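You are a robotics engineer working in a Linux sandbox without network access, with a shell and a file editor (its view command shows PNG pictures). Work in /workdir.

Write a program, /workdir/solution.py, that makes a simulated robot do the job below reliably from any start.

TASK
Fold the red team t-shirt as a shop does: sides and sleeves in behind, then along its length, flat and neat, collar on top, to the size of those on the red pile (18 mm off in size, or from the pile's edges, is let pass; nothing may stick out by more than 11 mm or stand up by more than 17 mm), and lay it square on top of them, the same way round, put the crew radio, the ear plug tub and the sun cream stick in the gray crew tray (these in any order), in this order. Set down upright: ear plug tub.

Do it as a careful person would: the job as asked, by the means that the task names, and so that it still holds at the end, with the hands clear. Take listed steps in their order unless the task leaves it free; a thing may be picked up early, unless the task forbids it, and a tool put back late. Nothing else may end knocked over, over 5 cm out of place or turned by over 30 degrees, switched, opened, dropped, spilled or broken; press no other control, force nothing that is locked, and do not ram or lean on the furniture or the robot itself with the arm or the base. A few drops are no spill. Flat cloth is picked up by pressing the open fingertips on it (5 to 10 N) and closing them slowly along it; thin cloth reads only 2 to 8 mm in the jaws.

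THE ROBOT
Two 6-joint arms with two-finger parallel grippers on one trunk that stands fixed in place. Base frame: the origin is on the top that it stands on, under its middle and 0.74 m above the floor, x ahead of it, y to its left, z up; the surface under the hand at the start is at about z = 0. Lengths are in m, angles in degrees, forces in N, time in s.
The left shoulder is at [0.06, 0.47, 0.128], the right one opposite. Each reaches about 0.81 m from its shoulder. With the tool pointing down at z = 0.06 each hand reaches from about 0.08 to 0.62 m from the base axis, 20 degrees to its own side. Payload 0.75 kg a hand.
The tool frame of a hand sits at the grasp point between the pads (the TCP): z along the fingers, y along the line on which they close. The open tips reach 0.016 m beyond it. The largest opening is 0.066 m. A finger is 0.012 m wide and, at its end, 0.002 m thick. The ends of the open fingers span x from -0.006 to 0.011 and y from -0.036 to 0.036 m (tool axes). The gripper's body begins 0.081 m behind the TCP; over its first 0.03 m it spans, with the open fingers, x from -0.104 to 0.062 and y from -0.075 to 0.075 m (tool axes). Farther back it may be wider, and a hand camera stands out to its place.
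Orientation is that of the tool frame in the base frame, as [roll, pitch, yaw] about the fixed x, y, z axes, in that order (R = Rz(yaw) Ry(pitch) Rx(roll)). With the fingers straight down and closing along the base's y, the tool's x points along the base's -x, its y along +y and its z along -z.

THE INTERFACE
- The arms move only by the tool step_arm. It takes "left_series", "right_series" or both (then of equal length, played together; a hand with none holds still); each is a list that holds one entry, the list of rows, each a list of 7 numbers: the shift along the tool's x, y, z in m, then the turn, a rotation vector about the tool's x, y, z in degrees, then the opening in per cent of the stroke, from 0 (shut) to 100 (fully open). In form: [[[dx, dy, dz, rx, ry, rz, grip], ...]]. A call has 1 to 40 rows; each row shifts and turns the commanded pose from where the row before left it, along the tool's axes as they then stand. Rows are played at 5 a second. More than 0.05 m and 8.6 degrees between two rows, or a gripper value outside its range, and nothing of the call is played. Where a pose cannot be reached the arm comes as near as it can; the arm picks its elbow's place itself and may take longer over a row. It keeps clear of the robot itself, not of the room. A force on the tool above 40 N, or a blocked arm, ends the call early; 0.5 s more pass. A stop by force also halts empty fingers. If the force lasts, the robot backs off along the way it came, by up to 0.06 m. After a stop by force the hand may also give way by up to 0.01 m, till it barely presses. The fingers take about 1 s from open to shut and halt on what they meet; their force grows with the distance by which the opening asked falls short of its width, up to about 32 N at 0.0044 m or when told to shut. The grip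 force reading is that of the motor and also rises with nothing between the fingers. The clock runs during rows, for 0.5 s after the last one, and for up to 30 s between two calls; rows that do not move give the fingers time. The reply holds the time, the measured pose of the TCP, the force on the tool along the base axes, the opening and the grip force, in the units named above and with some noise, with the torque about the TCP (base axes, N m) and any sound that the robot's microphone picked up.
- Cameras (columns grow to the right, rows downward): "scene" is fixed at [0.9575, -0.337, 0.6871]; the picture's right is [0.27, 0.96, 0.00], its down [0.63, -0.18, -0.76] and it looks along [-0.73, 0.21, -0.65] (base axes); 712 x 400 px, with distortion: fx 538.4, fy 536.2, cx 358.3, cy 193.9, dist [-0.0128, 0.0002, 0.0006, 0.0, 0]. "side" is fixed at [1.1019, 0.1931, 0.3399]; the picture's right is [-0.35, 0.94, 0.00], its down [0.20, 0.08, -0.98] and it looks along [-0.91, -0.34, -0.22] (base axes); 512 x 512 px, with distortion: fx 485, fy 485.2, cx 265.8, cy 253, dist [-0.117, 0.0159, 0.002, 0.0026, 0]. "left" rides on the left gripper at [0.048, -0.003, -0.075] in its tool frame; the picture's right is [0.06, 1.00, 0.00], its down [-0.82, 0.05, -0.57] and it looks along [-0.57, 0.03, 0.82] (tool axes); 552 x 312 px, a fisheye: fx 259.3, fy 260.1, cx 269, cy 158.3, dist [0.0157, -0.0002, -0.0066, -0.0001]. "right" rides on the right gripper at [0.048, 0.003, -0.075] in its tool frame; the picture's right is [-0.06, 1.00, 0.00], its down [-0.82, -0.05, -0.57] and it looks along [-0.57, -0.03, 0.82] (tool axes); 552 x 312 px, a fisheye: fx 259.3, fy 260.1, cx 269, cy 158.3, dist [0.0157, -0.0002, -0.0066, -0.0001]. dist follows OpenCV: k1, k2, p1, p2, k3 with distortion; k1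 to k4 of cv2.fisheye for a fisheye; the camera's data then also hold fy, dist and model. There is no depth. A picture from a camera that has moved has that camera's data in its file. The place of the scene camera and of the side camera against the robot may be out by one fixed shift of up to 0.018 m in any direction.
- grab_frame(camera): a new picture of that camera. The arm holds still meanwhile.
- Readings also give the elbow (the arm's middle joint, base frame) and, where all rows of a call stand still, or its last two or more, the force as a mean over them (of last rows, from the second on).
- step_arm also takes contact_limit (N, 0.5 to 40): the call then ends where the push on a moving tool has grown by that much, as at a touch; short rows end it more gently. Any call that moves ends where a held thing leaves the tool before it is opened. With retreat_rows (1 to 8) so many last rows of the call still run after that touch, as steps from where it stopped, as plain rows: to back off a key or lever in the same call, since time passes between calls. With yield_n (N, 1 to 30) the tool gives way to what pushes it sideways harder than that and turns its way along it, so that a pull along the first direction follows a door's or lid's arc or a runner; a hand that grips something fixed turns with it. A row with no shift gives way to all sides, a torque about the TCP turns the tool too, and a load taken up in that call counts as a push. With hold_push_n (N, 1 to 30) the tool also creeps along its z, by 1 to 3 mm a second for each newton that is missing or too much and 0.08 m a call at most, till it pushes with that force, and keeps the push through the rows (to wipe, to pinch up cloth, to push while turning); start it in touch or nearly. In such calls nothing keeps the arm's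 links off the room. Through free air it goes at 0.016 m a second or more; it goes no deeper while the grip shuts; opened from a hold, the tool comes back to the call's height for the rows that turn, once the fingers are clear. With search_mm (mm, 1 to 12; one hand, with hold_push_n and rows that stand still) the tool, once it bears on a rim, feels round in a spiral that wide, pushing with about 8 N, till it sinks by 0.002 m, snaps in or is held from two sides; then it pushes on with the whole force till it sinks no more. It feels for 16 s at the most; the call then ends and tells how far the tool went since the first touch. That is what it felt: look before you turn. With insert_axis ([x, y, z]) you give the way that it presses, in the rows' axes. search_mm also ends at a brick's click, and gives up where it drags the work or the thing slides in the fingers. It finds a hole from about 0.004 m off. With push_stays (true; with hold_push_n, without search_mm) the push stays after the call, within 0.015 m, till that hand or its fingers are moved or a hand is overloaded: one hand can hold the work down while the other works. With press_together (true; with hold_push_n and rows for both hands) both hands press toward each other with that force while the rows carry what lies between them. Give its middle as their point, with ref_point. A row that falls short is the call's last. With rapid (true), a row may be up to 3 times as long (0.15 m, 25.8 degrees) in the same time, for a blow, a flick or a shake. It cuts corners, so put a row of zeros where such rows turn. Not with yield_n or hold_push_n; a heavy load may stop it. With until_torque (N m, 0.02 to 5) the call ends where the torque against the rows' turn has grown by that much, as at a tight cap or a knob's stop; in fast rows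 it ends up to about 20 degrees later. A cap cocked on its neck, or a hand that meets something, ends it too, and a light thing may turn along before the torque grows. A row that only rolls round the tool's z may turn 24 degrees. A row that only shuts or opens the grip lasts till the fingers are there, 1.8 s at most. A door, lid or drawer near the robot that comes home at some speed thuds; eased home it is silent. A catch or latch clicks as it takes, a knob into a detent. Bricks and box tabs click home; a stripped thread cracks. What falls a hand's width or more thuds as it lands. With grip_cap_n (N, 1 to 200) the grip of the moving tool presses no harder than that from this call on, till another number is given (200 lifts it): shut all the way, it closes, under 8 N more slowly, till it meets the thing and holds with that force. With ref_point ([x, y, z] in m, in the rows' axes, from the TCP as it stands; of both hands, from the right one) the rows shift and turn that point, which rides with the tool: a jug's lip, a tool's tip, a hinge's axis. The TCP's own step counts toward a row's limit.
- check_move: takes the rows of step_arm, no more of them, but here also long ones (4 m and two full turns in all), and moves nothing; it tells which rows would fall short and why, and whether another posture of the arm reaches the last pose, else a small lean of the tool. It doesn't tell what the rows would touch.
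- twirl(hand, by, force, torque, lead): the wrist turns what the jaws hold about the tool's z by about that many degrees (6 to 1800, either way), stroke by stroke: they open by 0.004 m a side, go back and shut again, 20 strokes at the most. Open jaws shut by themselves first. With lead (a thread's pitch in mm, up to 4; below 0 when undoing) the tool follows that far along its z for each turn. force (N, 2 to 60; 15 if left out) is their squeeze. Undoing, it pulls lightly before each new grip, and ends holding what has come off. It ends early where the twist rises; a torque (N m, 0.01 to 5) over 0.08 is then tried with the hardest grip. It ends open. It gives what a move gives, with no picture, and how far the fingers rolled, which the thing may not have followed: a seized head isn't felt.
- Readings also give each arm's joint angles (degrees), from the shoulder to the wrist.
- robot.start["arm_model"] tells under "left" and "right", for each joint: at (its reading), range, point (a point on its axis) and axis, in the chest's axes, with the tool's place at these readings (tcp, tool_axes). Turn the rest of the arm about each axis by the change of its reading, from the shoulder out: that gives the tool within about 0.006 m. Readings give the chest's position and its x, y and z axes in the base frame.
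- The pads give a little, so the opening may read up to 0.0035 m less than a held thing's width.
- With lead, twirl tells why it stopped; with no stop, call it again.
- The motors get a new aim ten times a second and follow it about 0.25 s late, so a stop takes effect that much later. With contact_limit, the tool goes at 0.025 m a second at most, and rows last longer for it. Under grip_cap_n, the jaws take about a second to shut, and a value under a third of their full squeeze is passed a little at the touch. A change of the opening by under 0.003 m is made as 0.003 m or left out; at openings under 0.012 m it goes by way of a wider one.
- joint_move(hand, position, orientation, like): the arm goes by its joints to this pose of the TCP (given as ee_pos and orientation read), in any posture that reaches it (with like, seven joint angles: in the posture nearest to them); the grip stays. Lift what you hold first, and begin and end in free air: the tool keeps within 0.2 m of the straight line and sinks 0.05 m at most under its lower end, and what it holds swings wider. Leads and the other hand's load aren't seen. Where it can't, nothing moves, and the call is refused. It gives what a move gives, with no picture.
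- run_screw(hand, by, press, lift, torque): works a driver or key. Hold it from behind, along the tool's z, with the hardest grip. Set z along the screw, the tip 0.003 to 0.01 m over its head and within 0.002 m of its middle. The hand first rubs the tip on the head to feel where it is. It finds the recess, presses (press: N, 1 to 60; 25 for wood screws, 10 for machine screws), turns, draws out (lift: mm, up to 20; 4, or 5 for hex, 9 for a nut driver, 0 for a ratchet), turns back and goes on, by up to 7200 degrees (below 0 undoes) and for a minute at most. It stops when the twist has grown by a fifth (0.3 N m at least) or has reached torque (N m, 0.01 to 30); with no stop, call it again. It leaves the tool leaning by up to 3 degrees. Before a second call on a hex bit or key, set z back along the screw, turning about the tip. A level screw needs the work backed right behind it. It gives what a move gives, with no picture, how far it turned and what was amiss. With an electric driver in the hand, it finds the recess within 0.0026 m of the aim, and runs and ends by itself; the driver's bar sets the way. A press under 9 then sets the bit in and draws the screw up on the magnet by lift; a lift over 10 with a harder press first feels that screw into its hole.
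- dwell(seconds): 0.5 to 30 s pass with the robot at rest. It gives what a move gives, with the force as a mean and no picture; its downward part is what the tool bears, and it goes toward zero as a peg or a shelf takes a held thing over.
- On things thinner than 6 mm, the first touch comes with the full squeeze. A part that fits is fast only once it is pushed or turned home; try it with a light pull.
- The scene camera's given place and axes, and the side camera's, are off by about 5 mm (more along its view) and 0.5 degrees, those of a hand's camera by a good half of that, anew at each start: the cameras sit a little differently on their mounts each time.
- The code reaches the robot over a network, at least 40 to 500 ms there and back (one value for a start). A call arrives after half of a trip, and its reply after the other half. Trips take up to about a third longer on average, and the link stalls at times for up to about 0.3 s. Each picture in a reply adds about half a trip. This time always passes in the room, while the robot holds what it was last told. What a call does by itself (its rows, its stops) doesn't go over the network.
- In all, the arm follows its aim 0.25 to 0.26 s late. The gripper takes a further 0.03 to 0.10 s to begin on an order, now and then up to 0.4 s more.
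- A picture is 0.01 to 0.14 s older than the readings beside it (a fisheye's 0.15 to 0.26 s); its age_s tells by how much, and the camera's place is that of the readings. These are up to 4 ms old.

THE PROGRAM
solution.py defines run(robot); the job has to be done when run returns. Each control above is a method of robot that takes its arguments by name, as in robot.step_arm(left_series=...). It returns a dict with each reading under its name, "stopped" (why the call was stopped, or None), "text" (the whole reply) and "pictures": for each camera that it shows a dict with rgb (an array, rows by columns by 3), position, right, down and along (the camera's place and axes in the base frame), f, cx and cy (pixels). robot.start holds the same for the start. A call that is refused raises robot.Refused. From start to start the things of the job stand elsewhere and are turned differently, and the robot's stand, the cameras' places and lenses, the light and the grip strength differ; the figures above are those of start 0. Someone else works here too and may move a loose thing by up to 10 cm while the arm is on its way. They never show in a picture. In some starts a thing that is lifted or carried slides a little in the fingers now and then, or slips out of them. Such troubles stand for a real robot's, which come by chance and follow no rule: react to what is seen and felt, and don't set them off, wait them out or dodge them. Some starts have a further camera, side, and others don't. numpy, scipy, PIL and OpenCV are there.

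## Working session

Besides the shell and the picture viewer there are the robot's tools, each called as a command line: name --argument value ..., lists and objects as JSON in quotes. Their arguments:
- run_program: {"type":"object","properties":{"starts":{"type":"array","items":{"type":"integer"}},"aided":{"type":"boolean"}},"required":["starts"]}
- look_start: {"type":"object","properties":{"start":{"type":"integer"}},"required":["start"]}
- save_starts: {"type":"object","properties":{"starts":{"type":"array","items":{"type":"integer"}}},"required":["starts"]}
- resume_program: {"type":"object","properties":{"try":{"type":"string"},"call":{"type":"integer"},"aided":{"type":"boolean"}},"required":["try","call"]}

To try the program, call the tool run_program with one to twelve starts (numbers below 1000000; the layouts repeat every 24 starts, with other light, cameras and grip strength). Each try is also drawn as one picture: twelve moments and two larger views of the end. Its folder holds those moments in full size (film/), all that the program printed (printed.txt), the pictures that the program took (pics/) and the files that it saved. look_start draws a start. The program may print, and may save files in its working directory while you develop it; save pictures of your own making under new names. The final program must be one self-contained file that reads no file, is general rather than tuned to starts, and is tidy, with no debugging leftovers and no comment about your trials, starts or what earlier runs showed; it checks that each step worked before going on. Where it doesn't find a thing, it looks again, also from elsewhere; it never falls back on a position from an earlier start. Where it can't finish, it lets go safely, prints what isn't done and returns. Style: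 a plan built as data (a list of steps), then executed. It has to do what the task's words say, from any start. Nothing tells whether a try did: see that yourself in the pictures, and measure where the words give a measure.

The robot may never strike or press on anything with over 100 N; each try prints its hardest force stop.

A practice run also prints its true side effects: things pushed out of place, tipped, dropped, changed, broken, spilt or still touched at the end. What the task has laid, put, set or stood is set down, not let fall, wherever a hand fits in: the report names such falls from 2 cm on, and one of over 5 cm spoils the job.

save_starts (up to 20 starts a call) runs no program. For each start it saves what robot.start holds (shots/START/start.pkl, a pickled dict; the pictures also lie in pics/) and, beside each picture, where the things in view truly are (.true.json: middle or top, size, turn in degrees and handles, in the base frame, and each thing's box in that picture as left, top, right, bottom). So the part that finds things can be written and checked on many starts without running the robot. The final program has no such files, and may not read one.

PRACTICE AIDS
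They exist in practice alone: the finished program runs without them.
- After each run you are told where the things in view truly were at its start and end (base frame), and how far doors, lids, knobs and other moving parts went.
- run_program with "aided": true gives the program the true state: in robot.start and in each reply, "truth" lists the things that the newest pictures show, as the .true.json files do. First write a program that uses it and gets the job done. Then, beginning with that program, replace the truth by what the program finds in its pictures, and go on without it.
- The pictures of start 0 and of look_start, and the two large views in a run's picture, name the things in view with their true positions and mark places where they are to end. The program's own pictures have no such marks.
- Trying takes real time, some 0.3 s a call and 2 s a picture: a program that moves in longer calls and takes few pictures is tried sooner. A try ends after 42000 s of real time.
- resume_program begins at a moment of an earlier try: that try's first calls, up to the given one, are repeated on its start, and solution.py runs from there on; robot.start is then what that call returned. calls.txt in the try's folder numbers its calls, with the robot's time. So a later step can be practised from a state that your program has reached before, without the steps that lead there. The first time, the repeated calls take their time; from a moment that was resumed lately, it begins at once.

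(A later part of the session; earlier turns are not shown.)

run_program --starts '[576,577,578,579,580,581,582,583,584,585,586,587]'

```text
start 576: the program ran to its end; ended at 489 s after 265 calls; force stops 0; side effects: none; picture: runs/144_start576/film.png
truly, at the start (base frame, m): red team t-shirt middle [0.321, 0.1, 0.002], its own corners (two of the hem, then the upper outer ends) [[0.581, -0.082, 0.002], [0.581, 0.282, 0.003], [0.194, 0.374, 0.003], [0.194, -0.174, 0.003]], the middle of its top edge [0.097, 0.1, 0.002], 100% lying open; crew radio middle [0.506, -0.208, 0.015], turned 96.0 degrees; gray crew tray top [0.335, -0.3, 0.004], turned 90.0 degrees; ear plug tub middle [0.49, -0.286, 0.023], turned 103.0 degrees; sun cream stick middle [0.475, -0.392, 0.035], turned 111.0 degrees; folded team t-shirt middle [0.342, 0.545, 0.031], turned 118.0 degrees; folded team t-shirt middle [0.346, 0.542, 0.01], turned 116.0 degrees; gray crew tray middle [0.335, -0.3, 0.015], turned 90.0 degrees
truly, at the end (base frame, m): red team t-shirt middle [0.354, 0.562, 0.051], its own corners (two of the hem, then the upper outer ends) [[0.252, 0.467, 0.051], [0.217, 0.539, 0.052], [0.353, 0.488, 0.056], [0.301, 0.6, 0.051]], the middle of its top edge [0.257, 0.512, 0.048], 28% lying open; crew radio middle [0.32, -0.269, 0.019], turned 90.0 degrees; gray crew tray top [0.335, -0.3, 0.004], turned 90.0 degrees; ear plug tub middle [0.376, -0.344, 0.027], turned 113.0 degrees; sun cream stick middle [0.289, -0.348, 0.039], turned 121.0 degrees; gray crew tray middle [0.335, -0.3, 0.015], turned 90.0 degrees; folded team t-shirt middle [0.346, 0.55, 0.031], turned 119.0 degrees; folded team t-shirt middle [0.346, 0.549, 0.01], turned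 118.0 degrees

start 577: the program ran to its end; ended at 463 s after 262 calls; force stops 0; side effects: none; picture: runs/144_start577/film.png
truly, at the start (base frame, m): red team t-shirt middle [0.321, 0.05, 0.002], its own corners (two of the hem, then the upper outer ends) [[0.581, -0.132, 0.002], [0.581, 0.232, 0.003], [0.194, 0.324, 0.003], [0.194, -0.224, 0.003]], the middle of its top edge [0.097, 0.05, 0.002], 100% lying open; crew radio middle [0.417, -0.208, 0.015], turned 77.0 degrees; gray crew tray top [0.335, -0.35, 0.004], turned 90.0 degrees; ear plug tub middle [0.501, -0.335, 0.023], turned 73.0 degrees; sun cream stick middle [0.539, -0.415, 0.035], turned 76.0 degrees; folded team t-shirt middle [0.359, 0.49, 0.031], turned 91.0 degrees; folded team t-shirt middle [0.362, 0.486, 0.01], turned 89.0 degrees; gray crew tray middle [0.335, -0.35, 0.015], turned 90.0 degrees
truly, at the end (base frame, m): red team t-shirt middle [0.369, 0.5, 0.051], its own corners (two of the hem, then the upper outer ends) [[0.248, 0.444, 0.052], [0.24, 0.534, 0.053], [0.329, 0.442, 0.055], [0.335, 0.55, 0.051]], the middle of its top edge [0.255, 0.512, 0.048], 29% lying open; crew radio middle [0.319, -0.321, 0.019], turned 90.0 degrees; gray crew tray top [0.335, -0.35, 0.004], turned 90.0 degrees; ear plug tub middle [0.378, -0.397, 0.027], turned 58.0 degrees; sun cream stick middle [0.294, -0.399, 0.039], turned 93.0 degrees; folded team t-shirt middle [0.359, 0.493, 0.031], turned 94.0 degrees; gray crew tray middle [0.335, -0.35, 0.015], turned 90.0 degrees; folded team t-shirt middle [0.355, 0.489, 0.01], turned 93.0 degrees

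start 578: the program ran to its end; ended at 474 s after 255 calls; force stops 0; side effects: none; picture: runs/144_start578/film.png
truly, at the start (base frame, m): red team t-shirt middle [0.321, 0.0, 0.002], its own corners (two of the hem, then the upper outer ends) [[0.581, -0.182, 0.002], [0.581, 0.182, 0.003], [0.194, 0.274, 0.003], [0.194, -0.274, 0.003]], the middle of its top edge [0.097, 0.0, 0.002], 100% lying open; crew radio middle [0.384, -0.236, 0.015], turned 80.0 degrees; gray crew tray top [0.335, -0.4, 0.004], turned 90.0 degrees; ear plug tub middle [0.477, -0.397, 0.023], turned 66.0 degrees; sun cream stick middle [0.53, -0.316, 0.035], turned 85.0 degrees; gray crew tray middle [0.335, -0.4, 0.015], turned 90.0 degrees
truly, at the end (base frame, m): red team t-shirt middle [0.412, 0.401, 0.052], its own corners (two of the hem, then the upper outer ends) [[0.294, 0.366, 0.054], [0.285, 0.429, 0.051], [0.372, 0.328, 0.055], [0.37, 0.462, 0.051]], the middle of its top edge [0.296, 0.386, 0.051], 27% lying open; crew radio middle [0.32, -0.371, 0.019], turned 90.0 degrees; gray crew tray top [0.335, -0.4, 0.004], turned 90.0 degrees; ear plug tub middle [0.376, -0.445, 0.027], turned 106.0 degrees; sun cream stick middle [0.289, -0.45, 0.039], turned 95.0 degrees; folded team t-shirt middle [0.404, 0.402, 0.031], turned 95.0 degrees; folded team t-shirt middle [0.399, 0.398, 0.01], turned 93.0 degrees; gray crew tray middle [0.335, -0.4, 0.015], turned 90.0 degrees

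start 579: the program ran to its end; ended at 505 s after 262 calls; force stops 0; side effects: none; picture: runs/144_start579/film.png
truly, at the start (base frame, m): red team t-shirt middle [0.321, 0.1, 0.002], its own corners (two of the hem, then the upper outer ends) [[0.581, -0.082, 0.002], [0.581, 0.282, 0.003], [0.194, 0.374, 0.003], [0.194, -0.174, 0.003]], the middle of its top edge [0.097, 0.1, 0.002], 100% lying open; crew radio middle [0.499, -0.222, 0.015], turned 85.0 degrees; gray crew tray top [0.335, -0.3, 0.004], turned 90.0 degrees; ear plug tub middle [0.527, -0.3, 0.023], turned 117.0 degrees; sun cream stick middle [0.49, -0.369, 0.035], turned 118.0 degrees; gray crew tray middle [0.335, -0.3, 0.015], turned 90.0 degrees
truly, at the end (base frame, m): red team t-shirt middle [0.418, 0.475, 0.052], its own corners (two of the hem, then the upper outer ends) [[0.301, 0.422, 0.052], [0.286, 0.503, 0.052], [0.389, 0.408, 0.055], [0.367, 0.469, 0.046]], the middle of its top edge [0.305, 0.47, 0.048], 28% lying open; crew radio middle [0.319, -0.266, 0.019], turned 89.0 degrees; gray crew tray top [0.335, -0.3, 0.004], turned 90.0 degrees; ear plug tub middle [0.373, -0.342, 0.027], turned 56.0 degrees; sun cream stick middle [0.288, -0.346, 0.039], turned 127.0 degrees; folded team t-shirt middle [0.403, 0.472, 0.031], turned 94.0 degrees; gray crew tray middle [0.335, -0.3, 0.015], turned 90.0 degrees; folded team t-shirt middle [0.399, 0.468, 0.01], turned 93.0 degrees

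start 580: the program ran to its end; ended at 532 s after 274 calls; force stops 0; side effects: none; picture: runs/144_start580/film.png
truly, at the start (base frame, m): red team t-shirt middle [0.321, 0.05, 0.002], its own corners (two of the hem, then the upper outer ends) [[0.581, -0.132, 0.002], [0.581, 0.232, 0.003], [0.194, 0.324, 0.003], [0.194, -0.224, 0.003]], the middle of its top edge [0.097, 0.05, 0.002], 100% lying open; crew radio middle [0.504, -0.226, 0.015], turned 84.0 degrees; gray crew tray top [0.335, -0.35, 0.004], turned 90.0 degrees; ear plug tub middle [0.504, -0.359, 0.023], turned 110.0 degrees; sun cream stick middle [0.48, -0.448, 0.035], turned 98.0 degrees; gray crew tray middle [0.335, -0.35, 0.015], turned 90.0 degrees
truly, at the end (base frame, m): red team t-shirt middle [0.41, 0.487, 0.052], its own corners (two of the hem, then the upper outer ends) [[0.281, 0.462, 0.052], [0.286, 0.556, 0.049], [0.363, 0.418, 0.055], [0.387, 0.55, 0.051]], the middle of its top edge [0.299, 0.508, 0.048], 28% lying open; crew radio middle [0.32, -0.319, 0.019], turned 90.0 degrees; gray crew tray top [0.335, -0.35, 0.004], turned 90.0 degrees; ear plug tub middle [0.377, -0.395, 0.027], turned 152.0 degrees; sun cream stick middle [0.291, -0.398, 0.039], turned 108.0 degrees; gray crew tray middle [0.335, -0.35, 0.015], turned 90.0 degrees; folded team t-shirt middle [0.4, 0.489, 0.031], turned 82.0 degrees; folded team t-shirt middle [0.399, 0.498, 0.01], turned 80.0 degrees
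crew radio: it has been moved; trying again

start 581: the program ran to its end; ended at 492 s after 269 calls; force stops 0; side effects: none; picture: runs/144_start581/film.png
truly, at the start (base frame, m): red team t-shirt middle [0.321, 0.05, 0.002], its own corners (two of the hem, then the upper outer ends) [[0.581, -0.132, 0.002], [0.581, 0.232, 0.003], [0.194, 0.324, 0.003], [0.194, -0.224, 0.003]], the middle of its top edge [0.097, 0.05, 0.002], 100% lying open; crew radio middle [0.503, -0.244, 0.015], turned 109.0 degrees; gray crew tray top [0.335, -0.35, 0.004], turned 90.0 degrees; ear plug tub middle [0.556, -0.337, 0.023], turned 82.0 degrees; sun cream stick middle [0.512, -0.41, 0.035], turned 86.0 degrees; folded team t-shirt middle [0.386, 0.475, 0.031], turned 94.0 degrees; folded team t-shirt middle [0.386, 0.469, 0.01], turned 92.0 degrees; gray crew tray middle [0.335, -0.35, 0.015], turned 90.0 degrees
truly, at the end (base frame, m): red team t-shirt middle [0.404, 0.483, 0.052], its own corners (two of the hem, then the upper outer ends) [[0.278, 0.413, 0.049], [0.277, 0.513, 0.049], [0.373, 0.41, 0.055], [0.357, 0.537, 0.051]], the middle of its top edge [0.288, 0.476, 0.05], 28% lying open; crew radio middle [0.321, -0.32, 0.019], turned 90.0 degrees; gray crew tray top [0.335, -0.35, 0.004], turned 90.0 degrees; ear plug tub middle [0.377, -0.396, 0.027], turned 122.0 degrees; sun cream stick middle [0.289, -0.4, 0.039], turned 96.0 degrees; folded team t-shirt middle [0.401, 0.475, 0.031], turned 96.0 degrees; gray crew tray middle [0.335, -0.35, 0.015], turned 90.0 degrees; folded team t-shirt middle [0.386, 0.468, 0.01], turned 97.0 degrees
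Not done: smooth the shirt flat and square on the pile (the shirt does not lie square on the pile)

start 582: the program ran to its end; ended at 551 s after 260 calls; force stops 0; side effects: none; picture: runs/144_start582/film.png
truly, at the start (base frame, m): red team t-shirt middle [0.321, 0.05, 0.002], its own corners (two of the hem, then the upper outer ends) [[0.581, -0.132, 0.002], [0.581, 0.232, 0.003], [0.194, 0.324, 0.003], [0.194, -0.224, 0.003]], the middle of its top edge [0.097, 0.05, 0.002], 100% lying open; crew radio middle [0.505, -0.224, 0.015], turned 74.0 degrees; gray crew tray top [0.335, -0.35, 0.004], turned 90.0 degrees; ear plug tub middle [0.508, -0.324, 0.023], turned 78.0 degrees; sun cream stick middle [0.516, -0.421, 0.035], turned 109.0 degrees; gray crew tray middle [0.335, -0.35, 0.015], turned 90.0 degrees
truly, at the end (base frame, m): red team t-shirt middle [0.326, 0.502, 0.051], its own corners (two of the hem, then the upper outer ends) [[0.236, 0.403, 0.053], [0.19, 0.479, 0.052], [0.314, 0.427, 0.055], [0.268, 0.527, 0.051]], the middle of its top edge [0.221, 0.459, 0.049], 29% lying open; crew radio middle [0.322, -0.317, 0.019], turned 90.0 degrees; gray crew tray top [0.335, -0.35, 0.004], turned 90.0 degrees; ear plug tub middle [0.377, -0.392, 0.027], turned 118.0 degrees; sun cream stick middle [0.29, -0.397, 0.039], turned 119.0 degrees; folded team t-shirt middle [0.315, 0.494, 0.031], turned 119.0 degrees; folded team t-shirt middle [0.314, 0.492, 0.01], turned 118.0 degrees; gray crew tray middle [0.335, -0.35, 0.015], turned 90.0 degrees

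start 583: the program ran to its end; ended at 600 s after 288 calls; force stops 0; side effects: none; picture: runs/144_start583/film.png
truly, at the start (base frame, m): red team t-shirt middle [0.371, 0.05, 0.002], its own corners (two of the hem, then the upper outer ends) [[0.631, -0.132, 0.002], [0.631, 0.232, 0.003], [0.244, 0.324, 0.003], [0.244, -0.224, 0.003]], the middle of its top edge [0.147, 0.05, 0.002], 100% lying open; crew radio middle [0.572, -0.248, 0.015], turned 88.0 degrees; gray crew tray top [0.385, -0.35, 0.004], turned 90.0 degrees; ear plug tub middle [0.521, -0.332, 0.023], turned 91.0 degrees; sun cream stick middle [0.578, -0.406, 0.035], turned 102.0 degrees; gray crew tray middle [0.385, -0.35, 0.015], turned 90.0 degrees
truly, at the end (base frame, m): red team t-shirt middle [0.387, 0.486, 0.052], its own corners (two of the hem, then the upper outer ends) [[0.287, 0.395, 0.051], [0.263, 0.479, 0.052], [0.384, 0.405, 0.056], [0.339, 0.534, 0.051]], the middle of its top edge [0.272, 0.451, 0.05], 28% lying open; crew radio middle [0.367, -0.318, 0.019], turned 91.0 degrees; gray crew tray top [0.385, -0.35, 0.004], turned 90.0 degrees; ear plug tub middle [0.425, -0.393, 0.027], turned 130.0 degrees; sun cream stick middle [0.338, -0.398, 0.039], turned 112.0 degrees; folded team t-shirt middle [0.384, 0.481, 0.031], turned 112.0 degrees; folded team t-shirt middle [0.377, 0.479, 0.01], turned 113.0 degrees; gray crew tray middle [0.385, -0.35, 0.015], turned 90.0 degrees
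crew radio: it has been moved; trying again

start 584: the program ran to its end; ended at 445 s after 248 calls; force stops 0; side effects: none; picture: runs/144_start584/film.png
truly, at the start (base frame, m): red team t-shirt middle [0.321, 0.05, 0.002], its own corners (two of the hem, then the upper outer ends) [[0.581, -0.132, 0.002], [0.581, 0.232, 0.003], [0.194, 0.324, 0.003], [0.194, -0.224, 0.003]], the middle of its top edge [0.097, 0.05, 0.002], 100% lying open; crew radio middle [0.502, -0.259, 0.015], turned 82.0 degrees; gray crew tray top [0.335, -0.35, 0.004], turned 90.0 degrees; ear plug tub middle [0.541, -0.353, 0.023], turned 69.0 degrees; sun cream stick middle [0.482, -0.428, 0.035], turned 88.0 degrees; gray crew tray middle [0.335, -0.35, 0.015], turned 90.0 degrees
truly, at the end (base frame, m): red team t-shirt middle [0.362, 0.478, 0.053], its own corners (two of the hem, then the upper outer ends) [[0.221, 0.464, 0.045], [0.244, 0.549, 0.049], [0.315, 0.423, 0.055], [0.326, 0.515, 0.05]], the middle of its top edge [0.263, 0.52, 0.049], 28% lying open; crew radio middle [0.319, -0.319, 0.019], turned 90.0 degrees; gray crew tray top [0.335, -0.35, 0.004], turned 90.0 degrees; ear plug tub middle [0.376, -0.395, 0.027], turned 30.0 degrees; sun cream stick middle [0.289, -0.399, 0.039], turned 98.0 degrees; folded team t-shirt middle [0.361, 0.484, 0.031], turned 74.0 degrees; gray crew tray middle [0.335, -0.35, 0.015], turned 90.0 degrees; folded team t-shirt middle [0.359, 0.487, 0.01], turned 72.0 degrees

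start 585: the program ran to its end; ended at 562 s after 293 calls; force stops 0; side effects: none; picture: runs/144_start585/film.png
truly, at the start (base frame, m): red team t-shirt middle [0.371, 0.1, 0.002], its own corners (two of the hem, then the upper outer ends) [[0.631, -0.082, 0.002], [0.631, 0.282, 0.003], [0.244, 0.374, 0.003], [0.244, -0.174, 0.003]], the middle of its top edge [0.147, 0.1, 0.002], 100% lying open; crew radio middle [0.572, -0.193, 0.015], turned 92.0 degrees; gray crew tray top [0.385, -0.3, 0.004], turned 90.0 degrees; ear plug tub middle [0.528, -0.337, 0.023], turned 80.0 degrees; sun cream stick middle [0.548, -0.406, 0.035], turned 70.0 degrees; gray crew tray middle [0.385, -0.3, 0.015], turned 90.0 degrees
truly, at the end (base frame, m): red team t-shirt middle [0.365, 0.528, 0.052], its own corners (two of the hem, then the upper outer ends) [[0.243, 0.497, 0.051], [0.249, 0.595, 0.049], [0.31, 0.479, 0.055], [0.349, 0.6, 0.051]], the middle of its top edge [0.251, 0.564, 0.049], 28% lying open; crew radio middle [0.371, -0.267, 0.019], turned 90.0 degrees; gray crew tray top [0.385, -0.3, 0.004], turned 90.0 degrees; ear plug tub middle [0.426, -0.344, 0.027], turned 70.0 degrees; sun cream stick middle [0.337, -0.35, 0.039], turned 121.0 degrees; folded team t-shirt middle [0.355, 0.535, 0.031], turned 74.0 degrees; folded team t-shirt middle [0.354, 0.537, 0.01], turned 74.0 degrees; gray crew tray middle [0.385, -0.3, 0.015], turned 90.0 degrees

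start 586: the program ran to its end; ended at 419 s after 247 calls; force stops 0; side effects: none; picture: runs/144_start586/film.png
truly, at the start (base frame, m): red team t-shirt middle [0.321, 0.05, 0.002], its own corners (two of the hem, then the upper outer ends) [[0.581, -0.132, 0.002], [0.581, 0.232, 0.003], [0.194, 0.324, 0.003], [0.194, -0.224, 0.003]], the middle of its top edge [0.097, 0.05, 0.002], 100% lying open; crew radio middle [0.517, -0.218, 0.015], turned 97.0 degrees; gray crew tray top [0.335, -0.35, 0.004], turned 90.0 degrees; ear plug tub middle [0.475, -0.324, 0.023], turned 108.0 degrees; sun cream stick middle [0.548, -0.419, 0.035], turned 105.0 degrees; gray crew tray middle [0.335, -0.35, 0.015], turned 90.0 degrees
truly, at the end (base frame, m): red team t-shirt middle [0.418, 0.482, 0.051], its own corners (two of the hem, then the upper outer ends) [[0.303, 0.405, 0.048], [0.283, 0.48, 0.053], [0.405, 0.405, 0.056], [0.379, 0.518, 0.051]], the middle of its top edge [0.31, 0.452, 0.047], 28% lying open; crew radio middle [0.319, -0.317, 0.019], turned 91.0 degrees; gray crew tray top [0.335, -0.35, 0.004], turned 90.0 degrees; ear plug tub middle [0.376, -0.395, 0.027], turned 148.0 degrees; sun cream stick middle [0.289, -0.398, 0.039], turned 116.0 degrees; gray crew tray middle [0.335, -0.35, 0.015], turned 90.0 degrees; folded team t-shirt middle [0.405, 0.481, 0.031], turned 108.0 degrees; folded team t-shirt middle [0.402, 0.475, 0.01], turned 107.0 degrees

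start 587: the program ran to its end; ended at 432 s after 238 calls; force stops 0; side effects: none; picture: runs/144_start587/film.png
truly, at the start (base frame, m): red team t-shirt middle [0.321, 0.1, 0.002], its own corners (two of the hem, then the upper outer ends) [[0.581, -0.082, 0.002], [0.581, 0.282, 0.003], [0.194, 0.374, 0.003], [0.194, -0.174, 0.003]], the middle of its top edge [0.097, 0.1, 0.002], 100% lying open; crew radio middle [0.523, -0.219, 0.015], turned 91.0 degrees; gray crew tray top [0.335, -0.3, 0.004], turned 90.0 degrees; ear plug tub middle [0.53, -0.288, 0.023], turned 92.0 degrees; sun cream stick middle [0.504, -0.351, 0.035], turned 94.0 degrees; folded team t-shirt middle [0.417, 0.494, 0.031], turned 96.0 degrees; folded team t-shirt middle [0.416, 0.487, 0.01], turned 93.0 degrees; gray crew tray middle [0.335, -0.3, 0.015], turned 90.0 degrees
truly, at the end (base frame, m): red team t-shirt middle [0.433, 0.503, 0.052], its own corners (two of the hem, then the upper outer ends) [[0.319, 0.443, 0.056], [0.307, 0.527, 0.052], [0.397, 0.427, 0.056], [0.393, 0.559, 0.052]], the middle of its top edge [0.32, 0.494, 0.049], 27% lying open; crew radio middle [0.318, -0.269, 0.019], turned 90.0 degrees; gray crew tray top [0.335, -0.3, 0.004], turned 90.0 degrees; ear plug tub middle [0.377, -0.344, 0.027], turned 34.0 degrees; sun cream stick middle [0.289, -0.349, 0.039], turned 95.0 degrees; gray crew tray middle [0.335, -0.3, 0.015], turned 90.0 degrees; folded team t-shirt middle [0.426, 0.501, 0.031], turned 97.0 degrees; folded team t-shirt middle [0.423, 0.495, 0.01], turned 95.0 degrees
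```

```bash
cd /workdir; export OMP_NUM_THREADS=1; python3 dev/so.py 144; cp view/a.png view/so144.png; python3 dev/fu.py 144; cp view/a.png view/fu144.png; python3 dev/rt.py 144; python3 dev/fo.py 144
```

```text
144/576 size 251x214 fill 0.92 beyond median edge: near,far,left,right [3, 1, 6, 7]
144/577 size 247x235 fill 0.88 beyond median edge: near,far,left,right [8, 5, 15, 8]
144/578 size 257x215 fill 0.88 beyond median edge: near,far,left,right [13, 1, 5, 11]
144/579 size 249x214 fill 0.92 beyond median edge: near,far,left,right [3, 3, 6, 6]
144/580 size 250x219 fill 0.89 beyond median edge: near,far,left,right [10, 4, 7, 9]
144/581 size 251x217 fill 0.88 beyond median edge: near,far,left,right [9, 4, 8, 11]
144/582 size 250x223 fill 0.89 beyond median edge: near,far,left,right [7, 0, 9, 11]
144/583 size 256x209 fill 0.90 beyond median edge: near,far,left,right [14, 3, 2, 6]
144/584 size 256x213 fill 0.90 beyond median edge: near,far,left,right [4, 6, 8, 6]
144/585 size 254x221 fill 0.89 beyond median edge: near,far,left,right [10, 1, 9, 12]
144/586 size 251x219 fill 0.92 beyond median edge: near,far,left,right [3, 2, 6, 8]
144/587 size 252x215 fill 0.90 beyond median edge: near,far,left,right [9, 2, 5, 8]
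144/576 lay w222 | L[115,111,101] R[108,103,98] w223 fit u[-135,117] v[-101,117] seen 0.83
144/577 lay w226 | L[126,120,107] R[106,104,103] w232 fit u[-135,116] v[-104,124] seen 0.88
144/578 lay w213 | L[105,106,101] R[109,105,95] w215 fit u[-135,122] v[-106,105] seen 0.93
144/579 lay w218 | L[106,106,104] R[111,107,96] w217 fit u[-136,121] v[-103,107] seen 0.87
144/580 lay w214 | L[110,106,100] R[106,103,98] w216 fit u[-134,121] v[-105,110] seen 0.86
144/581 lay w221 | L[116,114,102] R[106,102,100] w222 fit u[-133,142] v[-102,106] seen 0.86
144/582 lay w218 | L[113,110,100] R[105,104,102] w218 fit u[-135,122] v[-105,113] seen 0.90
144/583 lay w218 | L[114,113,106] R[104,100,99] w218 fit u[-136,125] v[-100,114] seen 0.92
144/584 lay w220 | L[105,104,99] R[114,111,99] w219 fit u[-141,112] v[-116,105] seen 0.93
144/585 lay w227 | L[105,105,98] R[122,119,106] w227 fit u[-135,122] v[-113,103] seen 0.90
144/586 lay w219 | L[109,106,100] R[111,109,103] w220 fit u[-133,117] v[-108,110] seen 0.91
144/587 lay w214 | L[110,108,101] R[104,101,94] w214 fit u[-132,115] v[-102,110] seen 0.89
576 home (341,548,28.0) n 9 err [2, 8] -3 | 504,35,-1 489,158,-2 488,183,-4 487,209,-5 489,250,-5 482,335,4 438,460,21 366,568,30 339,558,25 339,556,25
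577 home (361,490,1.1) n 8 err [-4, 7] -1 | 487,32,-2 474,156,-5 474,196,-7 476,249,-0 462,339,11 406,446,14 388,512,3 357,506,3 357,498,0
578 home (407,402,-0.7) n 8 err [-4, -2] 6 | 488,-2,3 470,117,1 464,198,2 463,203,4 458,247,2 436,367,8 428,409,4 400,408,7 403,400,6
579 home (414,473,-1.8) n 9 err [-6, 0] 6 | 505,32,0 492,141,-1 491,179,0 491,197,0 494,222,-1 490,268,1 456,376,11 434,480,3 407,479,5 408,473,5
580 home (395,490,-12.4) n 9 err [-2, 1] 4 | 485,31,0 469,151,3 467,198,3 465,218,5 459,260,2 437,379,9 422,491,-5 394,497,-5 393,480,-6 393,491,-8
581 home (382,480,4.3) n 10 err [6, 2] 2 | 504,33,-2 476,149,-4 475,195,-5 476,222,-5 475,272,-0 442,400,14 412,501,8 388,500,6 388,490,6 388,489,6 388,483,6
582 home (321,494,27.4) n 9 err [-7, 7] -2 | 478,37,-3 467,158,-2 468,199,-3 468,213,-3 466,259,1 422,381,19 352,489,31 328,475,30 311,499,25 312,497,26
583 home (371,476,20.2) n 9 err [6, 8] 1 | 501,36,-2 488,153,-6 488,181,-8 490,218,-8 491,254,-6 486,314,2 448,439,20 406,513,23 370,501,24 374,485,21
584 home (354,476,-20.4) n 6 err [-13, -3] 6 | 468,49,-0 447,164,2 449,213,1 416,319,10 393,433,0 337,443,-5 340,477,-15
585 home (366,529,-16.7) n 15 err [-6, -2] 5 | 485,33,-5 468,146,2 469,192,2 468,217,3 461,264,3 431,385,13 396,501,3 361,505,0 363,539,-6 361,522,-7 363,535,-10 361,526,-8 363,536,-10 361,525,-10 362,535,-12 360,529,-11
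586 home (403,475,17.4) n 6 err [7, 0] -1 | 478,49,-0 467,165,-1 467,197,-1 466,207,-1 453,303,4 428,419,12 410,476,16
587 home (422,495,5.3) n 5 err [6, 5] 1 | 487,44,4 470,163,1 467,205,1 462,256,2 445,384,4 427,501,6
576 seen [2, -2] look [0, 1] tips [[103, 68], [99, -68]]
577 seen [3, -2] look [-1, 0] tips [[100, 77], [96, -75]]
578 seen [1, 1] look [0, -1] tips [[100, 70], [102, -70]]
579 seen [-2, -1] look [-1, 1] tips [[100, 75], [100, -71]]
580 seen [2, -1] look [-2, 1] tips [[102, 70], [101, -69]]
581 seen [26, 18] look [21, 0] tips [[102, 76], [100, -70]]
582 seen [3, -1] look [0, 0] tips [[100, 74], [101, -74]]
583 seen [9, 1] look [-3, 1] tips [[99, 73], [100, -67]]
584 seen [1, 0] look [-2, 0] tips [[99, 67], [99, -69]]
585 seen [1, 0] look [0, 0] tips [[99, 77], [102, -70]]
586 seen [3, 1] look [0, 0] tips [[100, 71], [102, -75]]
587 seen [3, -3] look [-2, 0] tips [[100, 74], [98, -68]]
```

```bash
cd /workdir; cat dev/so.py; cat dev/fu.py
```

```text
# so.py run: outline of the finished stack from the looks during the return (median of several views): size and stick-out per side
import sys; sys.path.insert(0,'/workdir/dev')
from rp import *
from tl import top
from multiprocessing import Pool
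def redmask(im):
    im=im.astype(float); red=(im[...,2]>1.25*im[...,1])&(im[...,2]>45); dark=(im.max(-1)<110)&~red
    return red,ndimage.binary_dilation(ndimage.binary_opening(dark,iterations=2),iterations=3)
def one(d):
    nm=d.split('/')[-1].replace('_start','/')
    try:
        rig,views=load(d)
        pairs=[(a,b) for a,b in zip(views,views[1:]) if a.camera=='left' and b.camera=='right' and b.n==a.n+1 and abs(tip(a)[1]-tip(b)[1])<8 and abs(tip(a)[0][2]-.2)<.012 and a.n>100]
        lv=[v for v in views if v.camera=='left' and v.n>pairs[-1][1].n][-3:]
        S=Shirt(Frame(0,0,0),.244,{1:np.array([.11,.106,.1]),-1:np.array([.11,.106,.1])}); R=[];W=[]
        for v in lv:
            q,_=match_outline([v],RED,PILE_OUTLINE,range(-45,46,5)); f=fit_shirt([v],on_pile(S,q)).values; q=f.frame.shifted(f.length/2+.008)
            im=top(cam(v),q.x,q.y,q.yaw,0.052,box=False); r,k=redmask(im); R.append(r&~k); W.append(~k)
        m=np.sum(R,0)>0.5*np.maximum(np.sum(W,0),0.5); m=ndimage.binary_fill_holes(ndimage.binary_opening(m)); L,n=ndimage.label(m); m=L==L[160,160]
        P=(160-np.argwhere(m)).astype(float); best=None
        for a in np.radians(np.arange(-8,8.1,.25)):
            Q=P@np.array([[np.cos(a),-np.sin(a)],[np.sin(a),np.cos(a)]]); ar=np.ptp(Q,axis=0).prod()
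            if best is None or ar<best[0]: best=ar,Q,a
        size=np.ptp(best[1],axis=0)+1; out=[]
        Q=P
        for ax,s in ((0,-1),(0,1),(1,1),(1,-1)):
            o=np.round(Q[:,1-ax]); e=np.array([(s*Q[o==k,ax]).max() for k in np.unique(o)]); out.append(int(e.max()-np.median(e)))
        cs,_=cv2.findContours(m.astype(np.uint8),0,1); cv2.drawContours(im,cs,-1,(0,255,255),1); cv2.putText(im,nm,(2,12),0,0.45,(255,0,0),1)
        return f'{nm} size {size[0]:.0f}x{size[1]:.0f} fill {m.sum()/size.prod():.2f} beyond median edge: near,far,left,right {out}',im
    except Exception as e: return f'{nm} {e!r}',np.zeros((320,320,3),np.uint8)
if __name__=='__main__':
    ds=[d for a in sys.argv[1:] for d in sorted(glob.glob(f'/workdir/runs/{a}*'))]
    rows=Pool(4).map(one,ds); print('\n'.join(r[0] for r in rows)); ims=[r[1] for r in rows]
    while len(ims)%4: ims.append(np.zeros_like(ims[0]))
    cv2.imwrite('/workdir/view/a.png',np.vstack([np.hstack(ims[i:i+4]) for i in range(0,len(ims),4)]))
# fu.py run... : unaided runs; shirt on the pile after lay / after smoothing (pile frame as fitted before the lay), and last look
import sys; sys.path.insert(0,'/workdir/dev')
from rp import *
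from tl import top
from multiprocessing import Pool
def edges(vs,p):
    E=[]; half=[]; 
    for v,side in zip(vs,(1,-1)):
        c=cam(v); im=top(c,p.x,p.y,p.yaw,0.058,box=False).astype(float); red=(im[...,2]>1.25*im[...,1])&(im[...,2]>45); red=ndimage.binary_opening(red,iterations=1)
        red=red[:,:160] if side>0 else red[:,:159:-1]
        e=np.where(red.any(1),160-red.argmax(1),0); E.append([int(e[200:285].max()),int(e[120:200].max()),int(e[38:120].max())])
        im=top(c,p.x,p.y,p.yaw,0.058); half.append(im[:,:160] if side>0 else im[:,160:])
    return E,np.hstack(half)
def one(d):
    nm=d.split('/')[-1].replace('_start','/')
    try:
        rig,views=load(d); sc=[i for i,v in enumerate(views) if v.camera=='scene']
        pairs=[(a,b) for a,b in zip(views,views[1:]) if a.camera=='left' and b.camera=='right' and b.n==a.n+1 and abs(tip(a)[1]-tip(b)[1])<8 and abs(tip(a)[0][2]-.2)<.012 and a.n>100]
        a,b=pairs[0]; yaw=(tip(a)[1]+tip(b)[1])/2; g=Frame(*((tip(a)[0]+tip(b)[0])/2)[:2],yaw).shifted(.15)
        pv=[v for v in views if v.n<a.n and v.camera=='left' and tip(v)[0][2]>.235][-1]
        p=fit_place([pv],RED,PILE_OUTLINE,g).values.shifted(-PILE_OFFSET)
        E0,im0=edges(pairs[0],p); E,im1=edges(pairs[-1],p)
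        f=fit_shirt(list(pairs[-1]),on_pile(Shirt(p,.244,{1:FOLDED_EDGE,-1:FOLDED_EDGE}),p.shifted(PILE_OFFSET))); c=p.to_own(f.values.outline())
        s=f"{nm} lay w{max(E0[0])+max(E0[1])} | L{E[0]} R{E[1]} w{max(E[0])+max(E[1])} fit u{mm([c[:,0].min(),c[:,0].max()])} v{mm([c[:,1].min(),c[:,1].max()])} seen {f.seen:.2f}"
        lv=[v for v in views if v.camera=='left'][-1]; t,y=tip(lv)
        q,_=match_outline([lv],RED,PILE_OUTLINE,range(-45,46,5)); f=fit_shirt([lv],on_pile(f.values,q)).values; q=f.frame.shifted(f.length/2)
        im2=top(cam(lv),q.x,q.y,q.yaw,0.058); cv2.putText(im1,nm,(2,12),0,0.45,(255,0,0),1)
        return s.replace(', ',','),np.vstack([im1,im2])
    except Exception as e: return f'{nm} {e!r}',np.zeros((640,320,3),np.uint8)
if __name__=='__main__':
    ds=[d for a in sys.argv[1:] for d in sorted(glob.glob(f'/workdir/runs/{a}*'))]
    rows=Pool(4).map(one,ds); print('\n'.join(r[0] for r in rows)); ims=[r[1] for r in rows]
    while len(ims)%6: ims.append(np.zeros_like(ims[0]))
    cv2.imwrite('/workdir/view/a.png',np.vstack([np.hstack(ims[i:i+6]) for i in range(0,len(ims),6)]))
```

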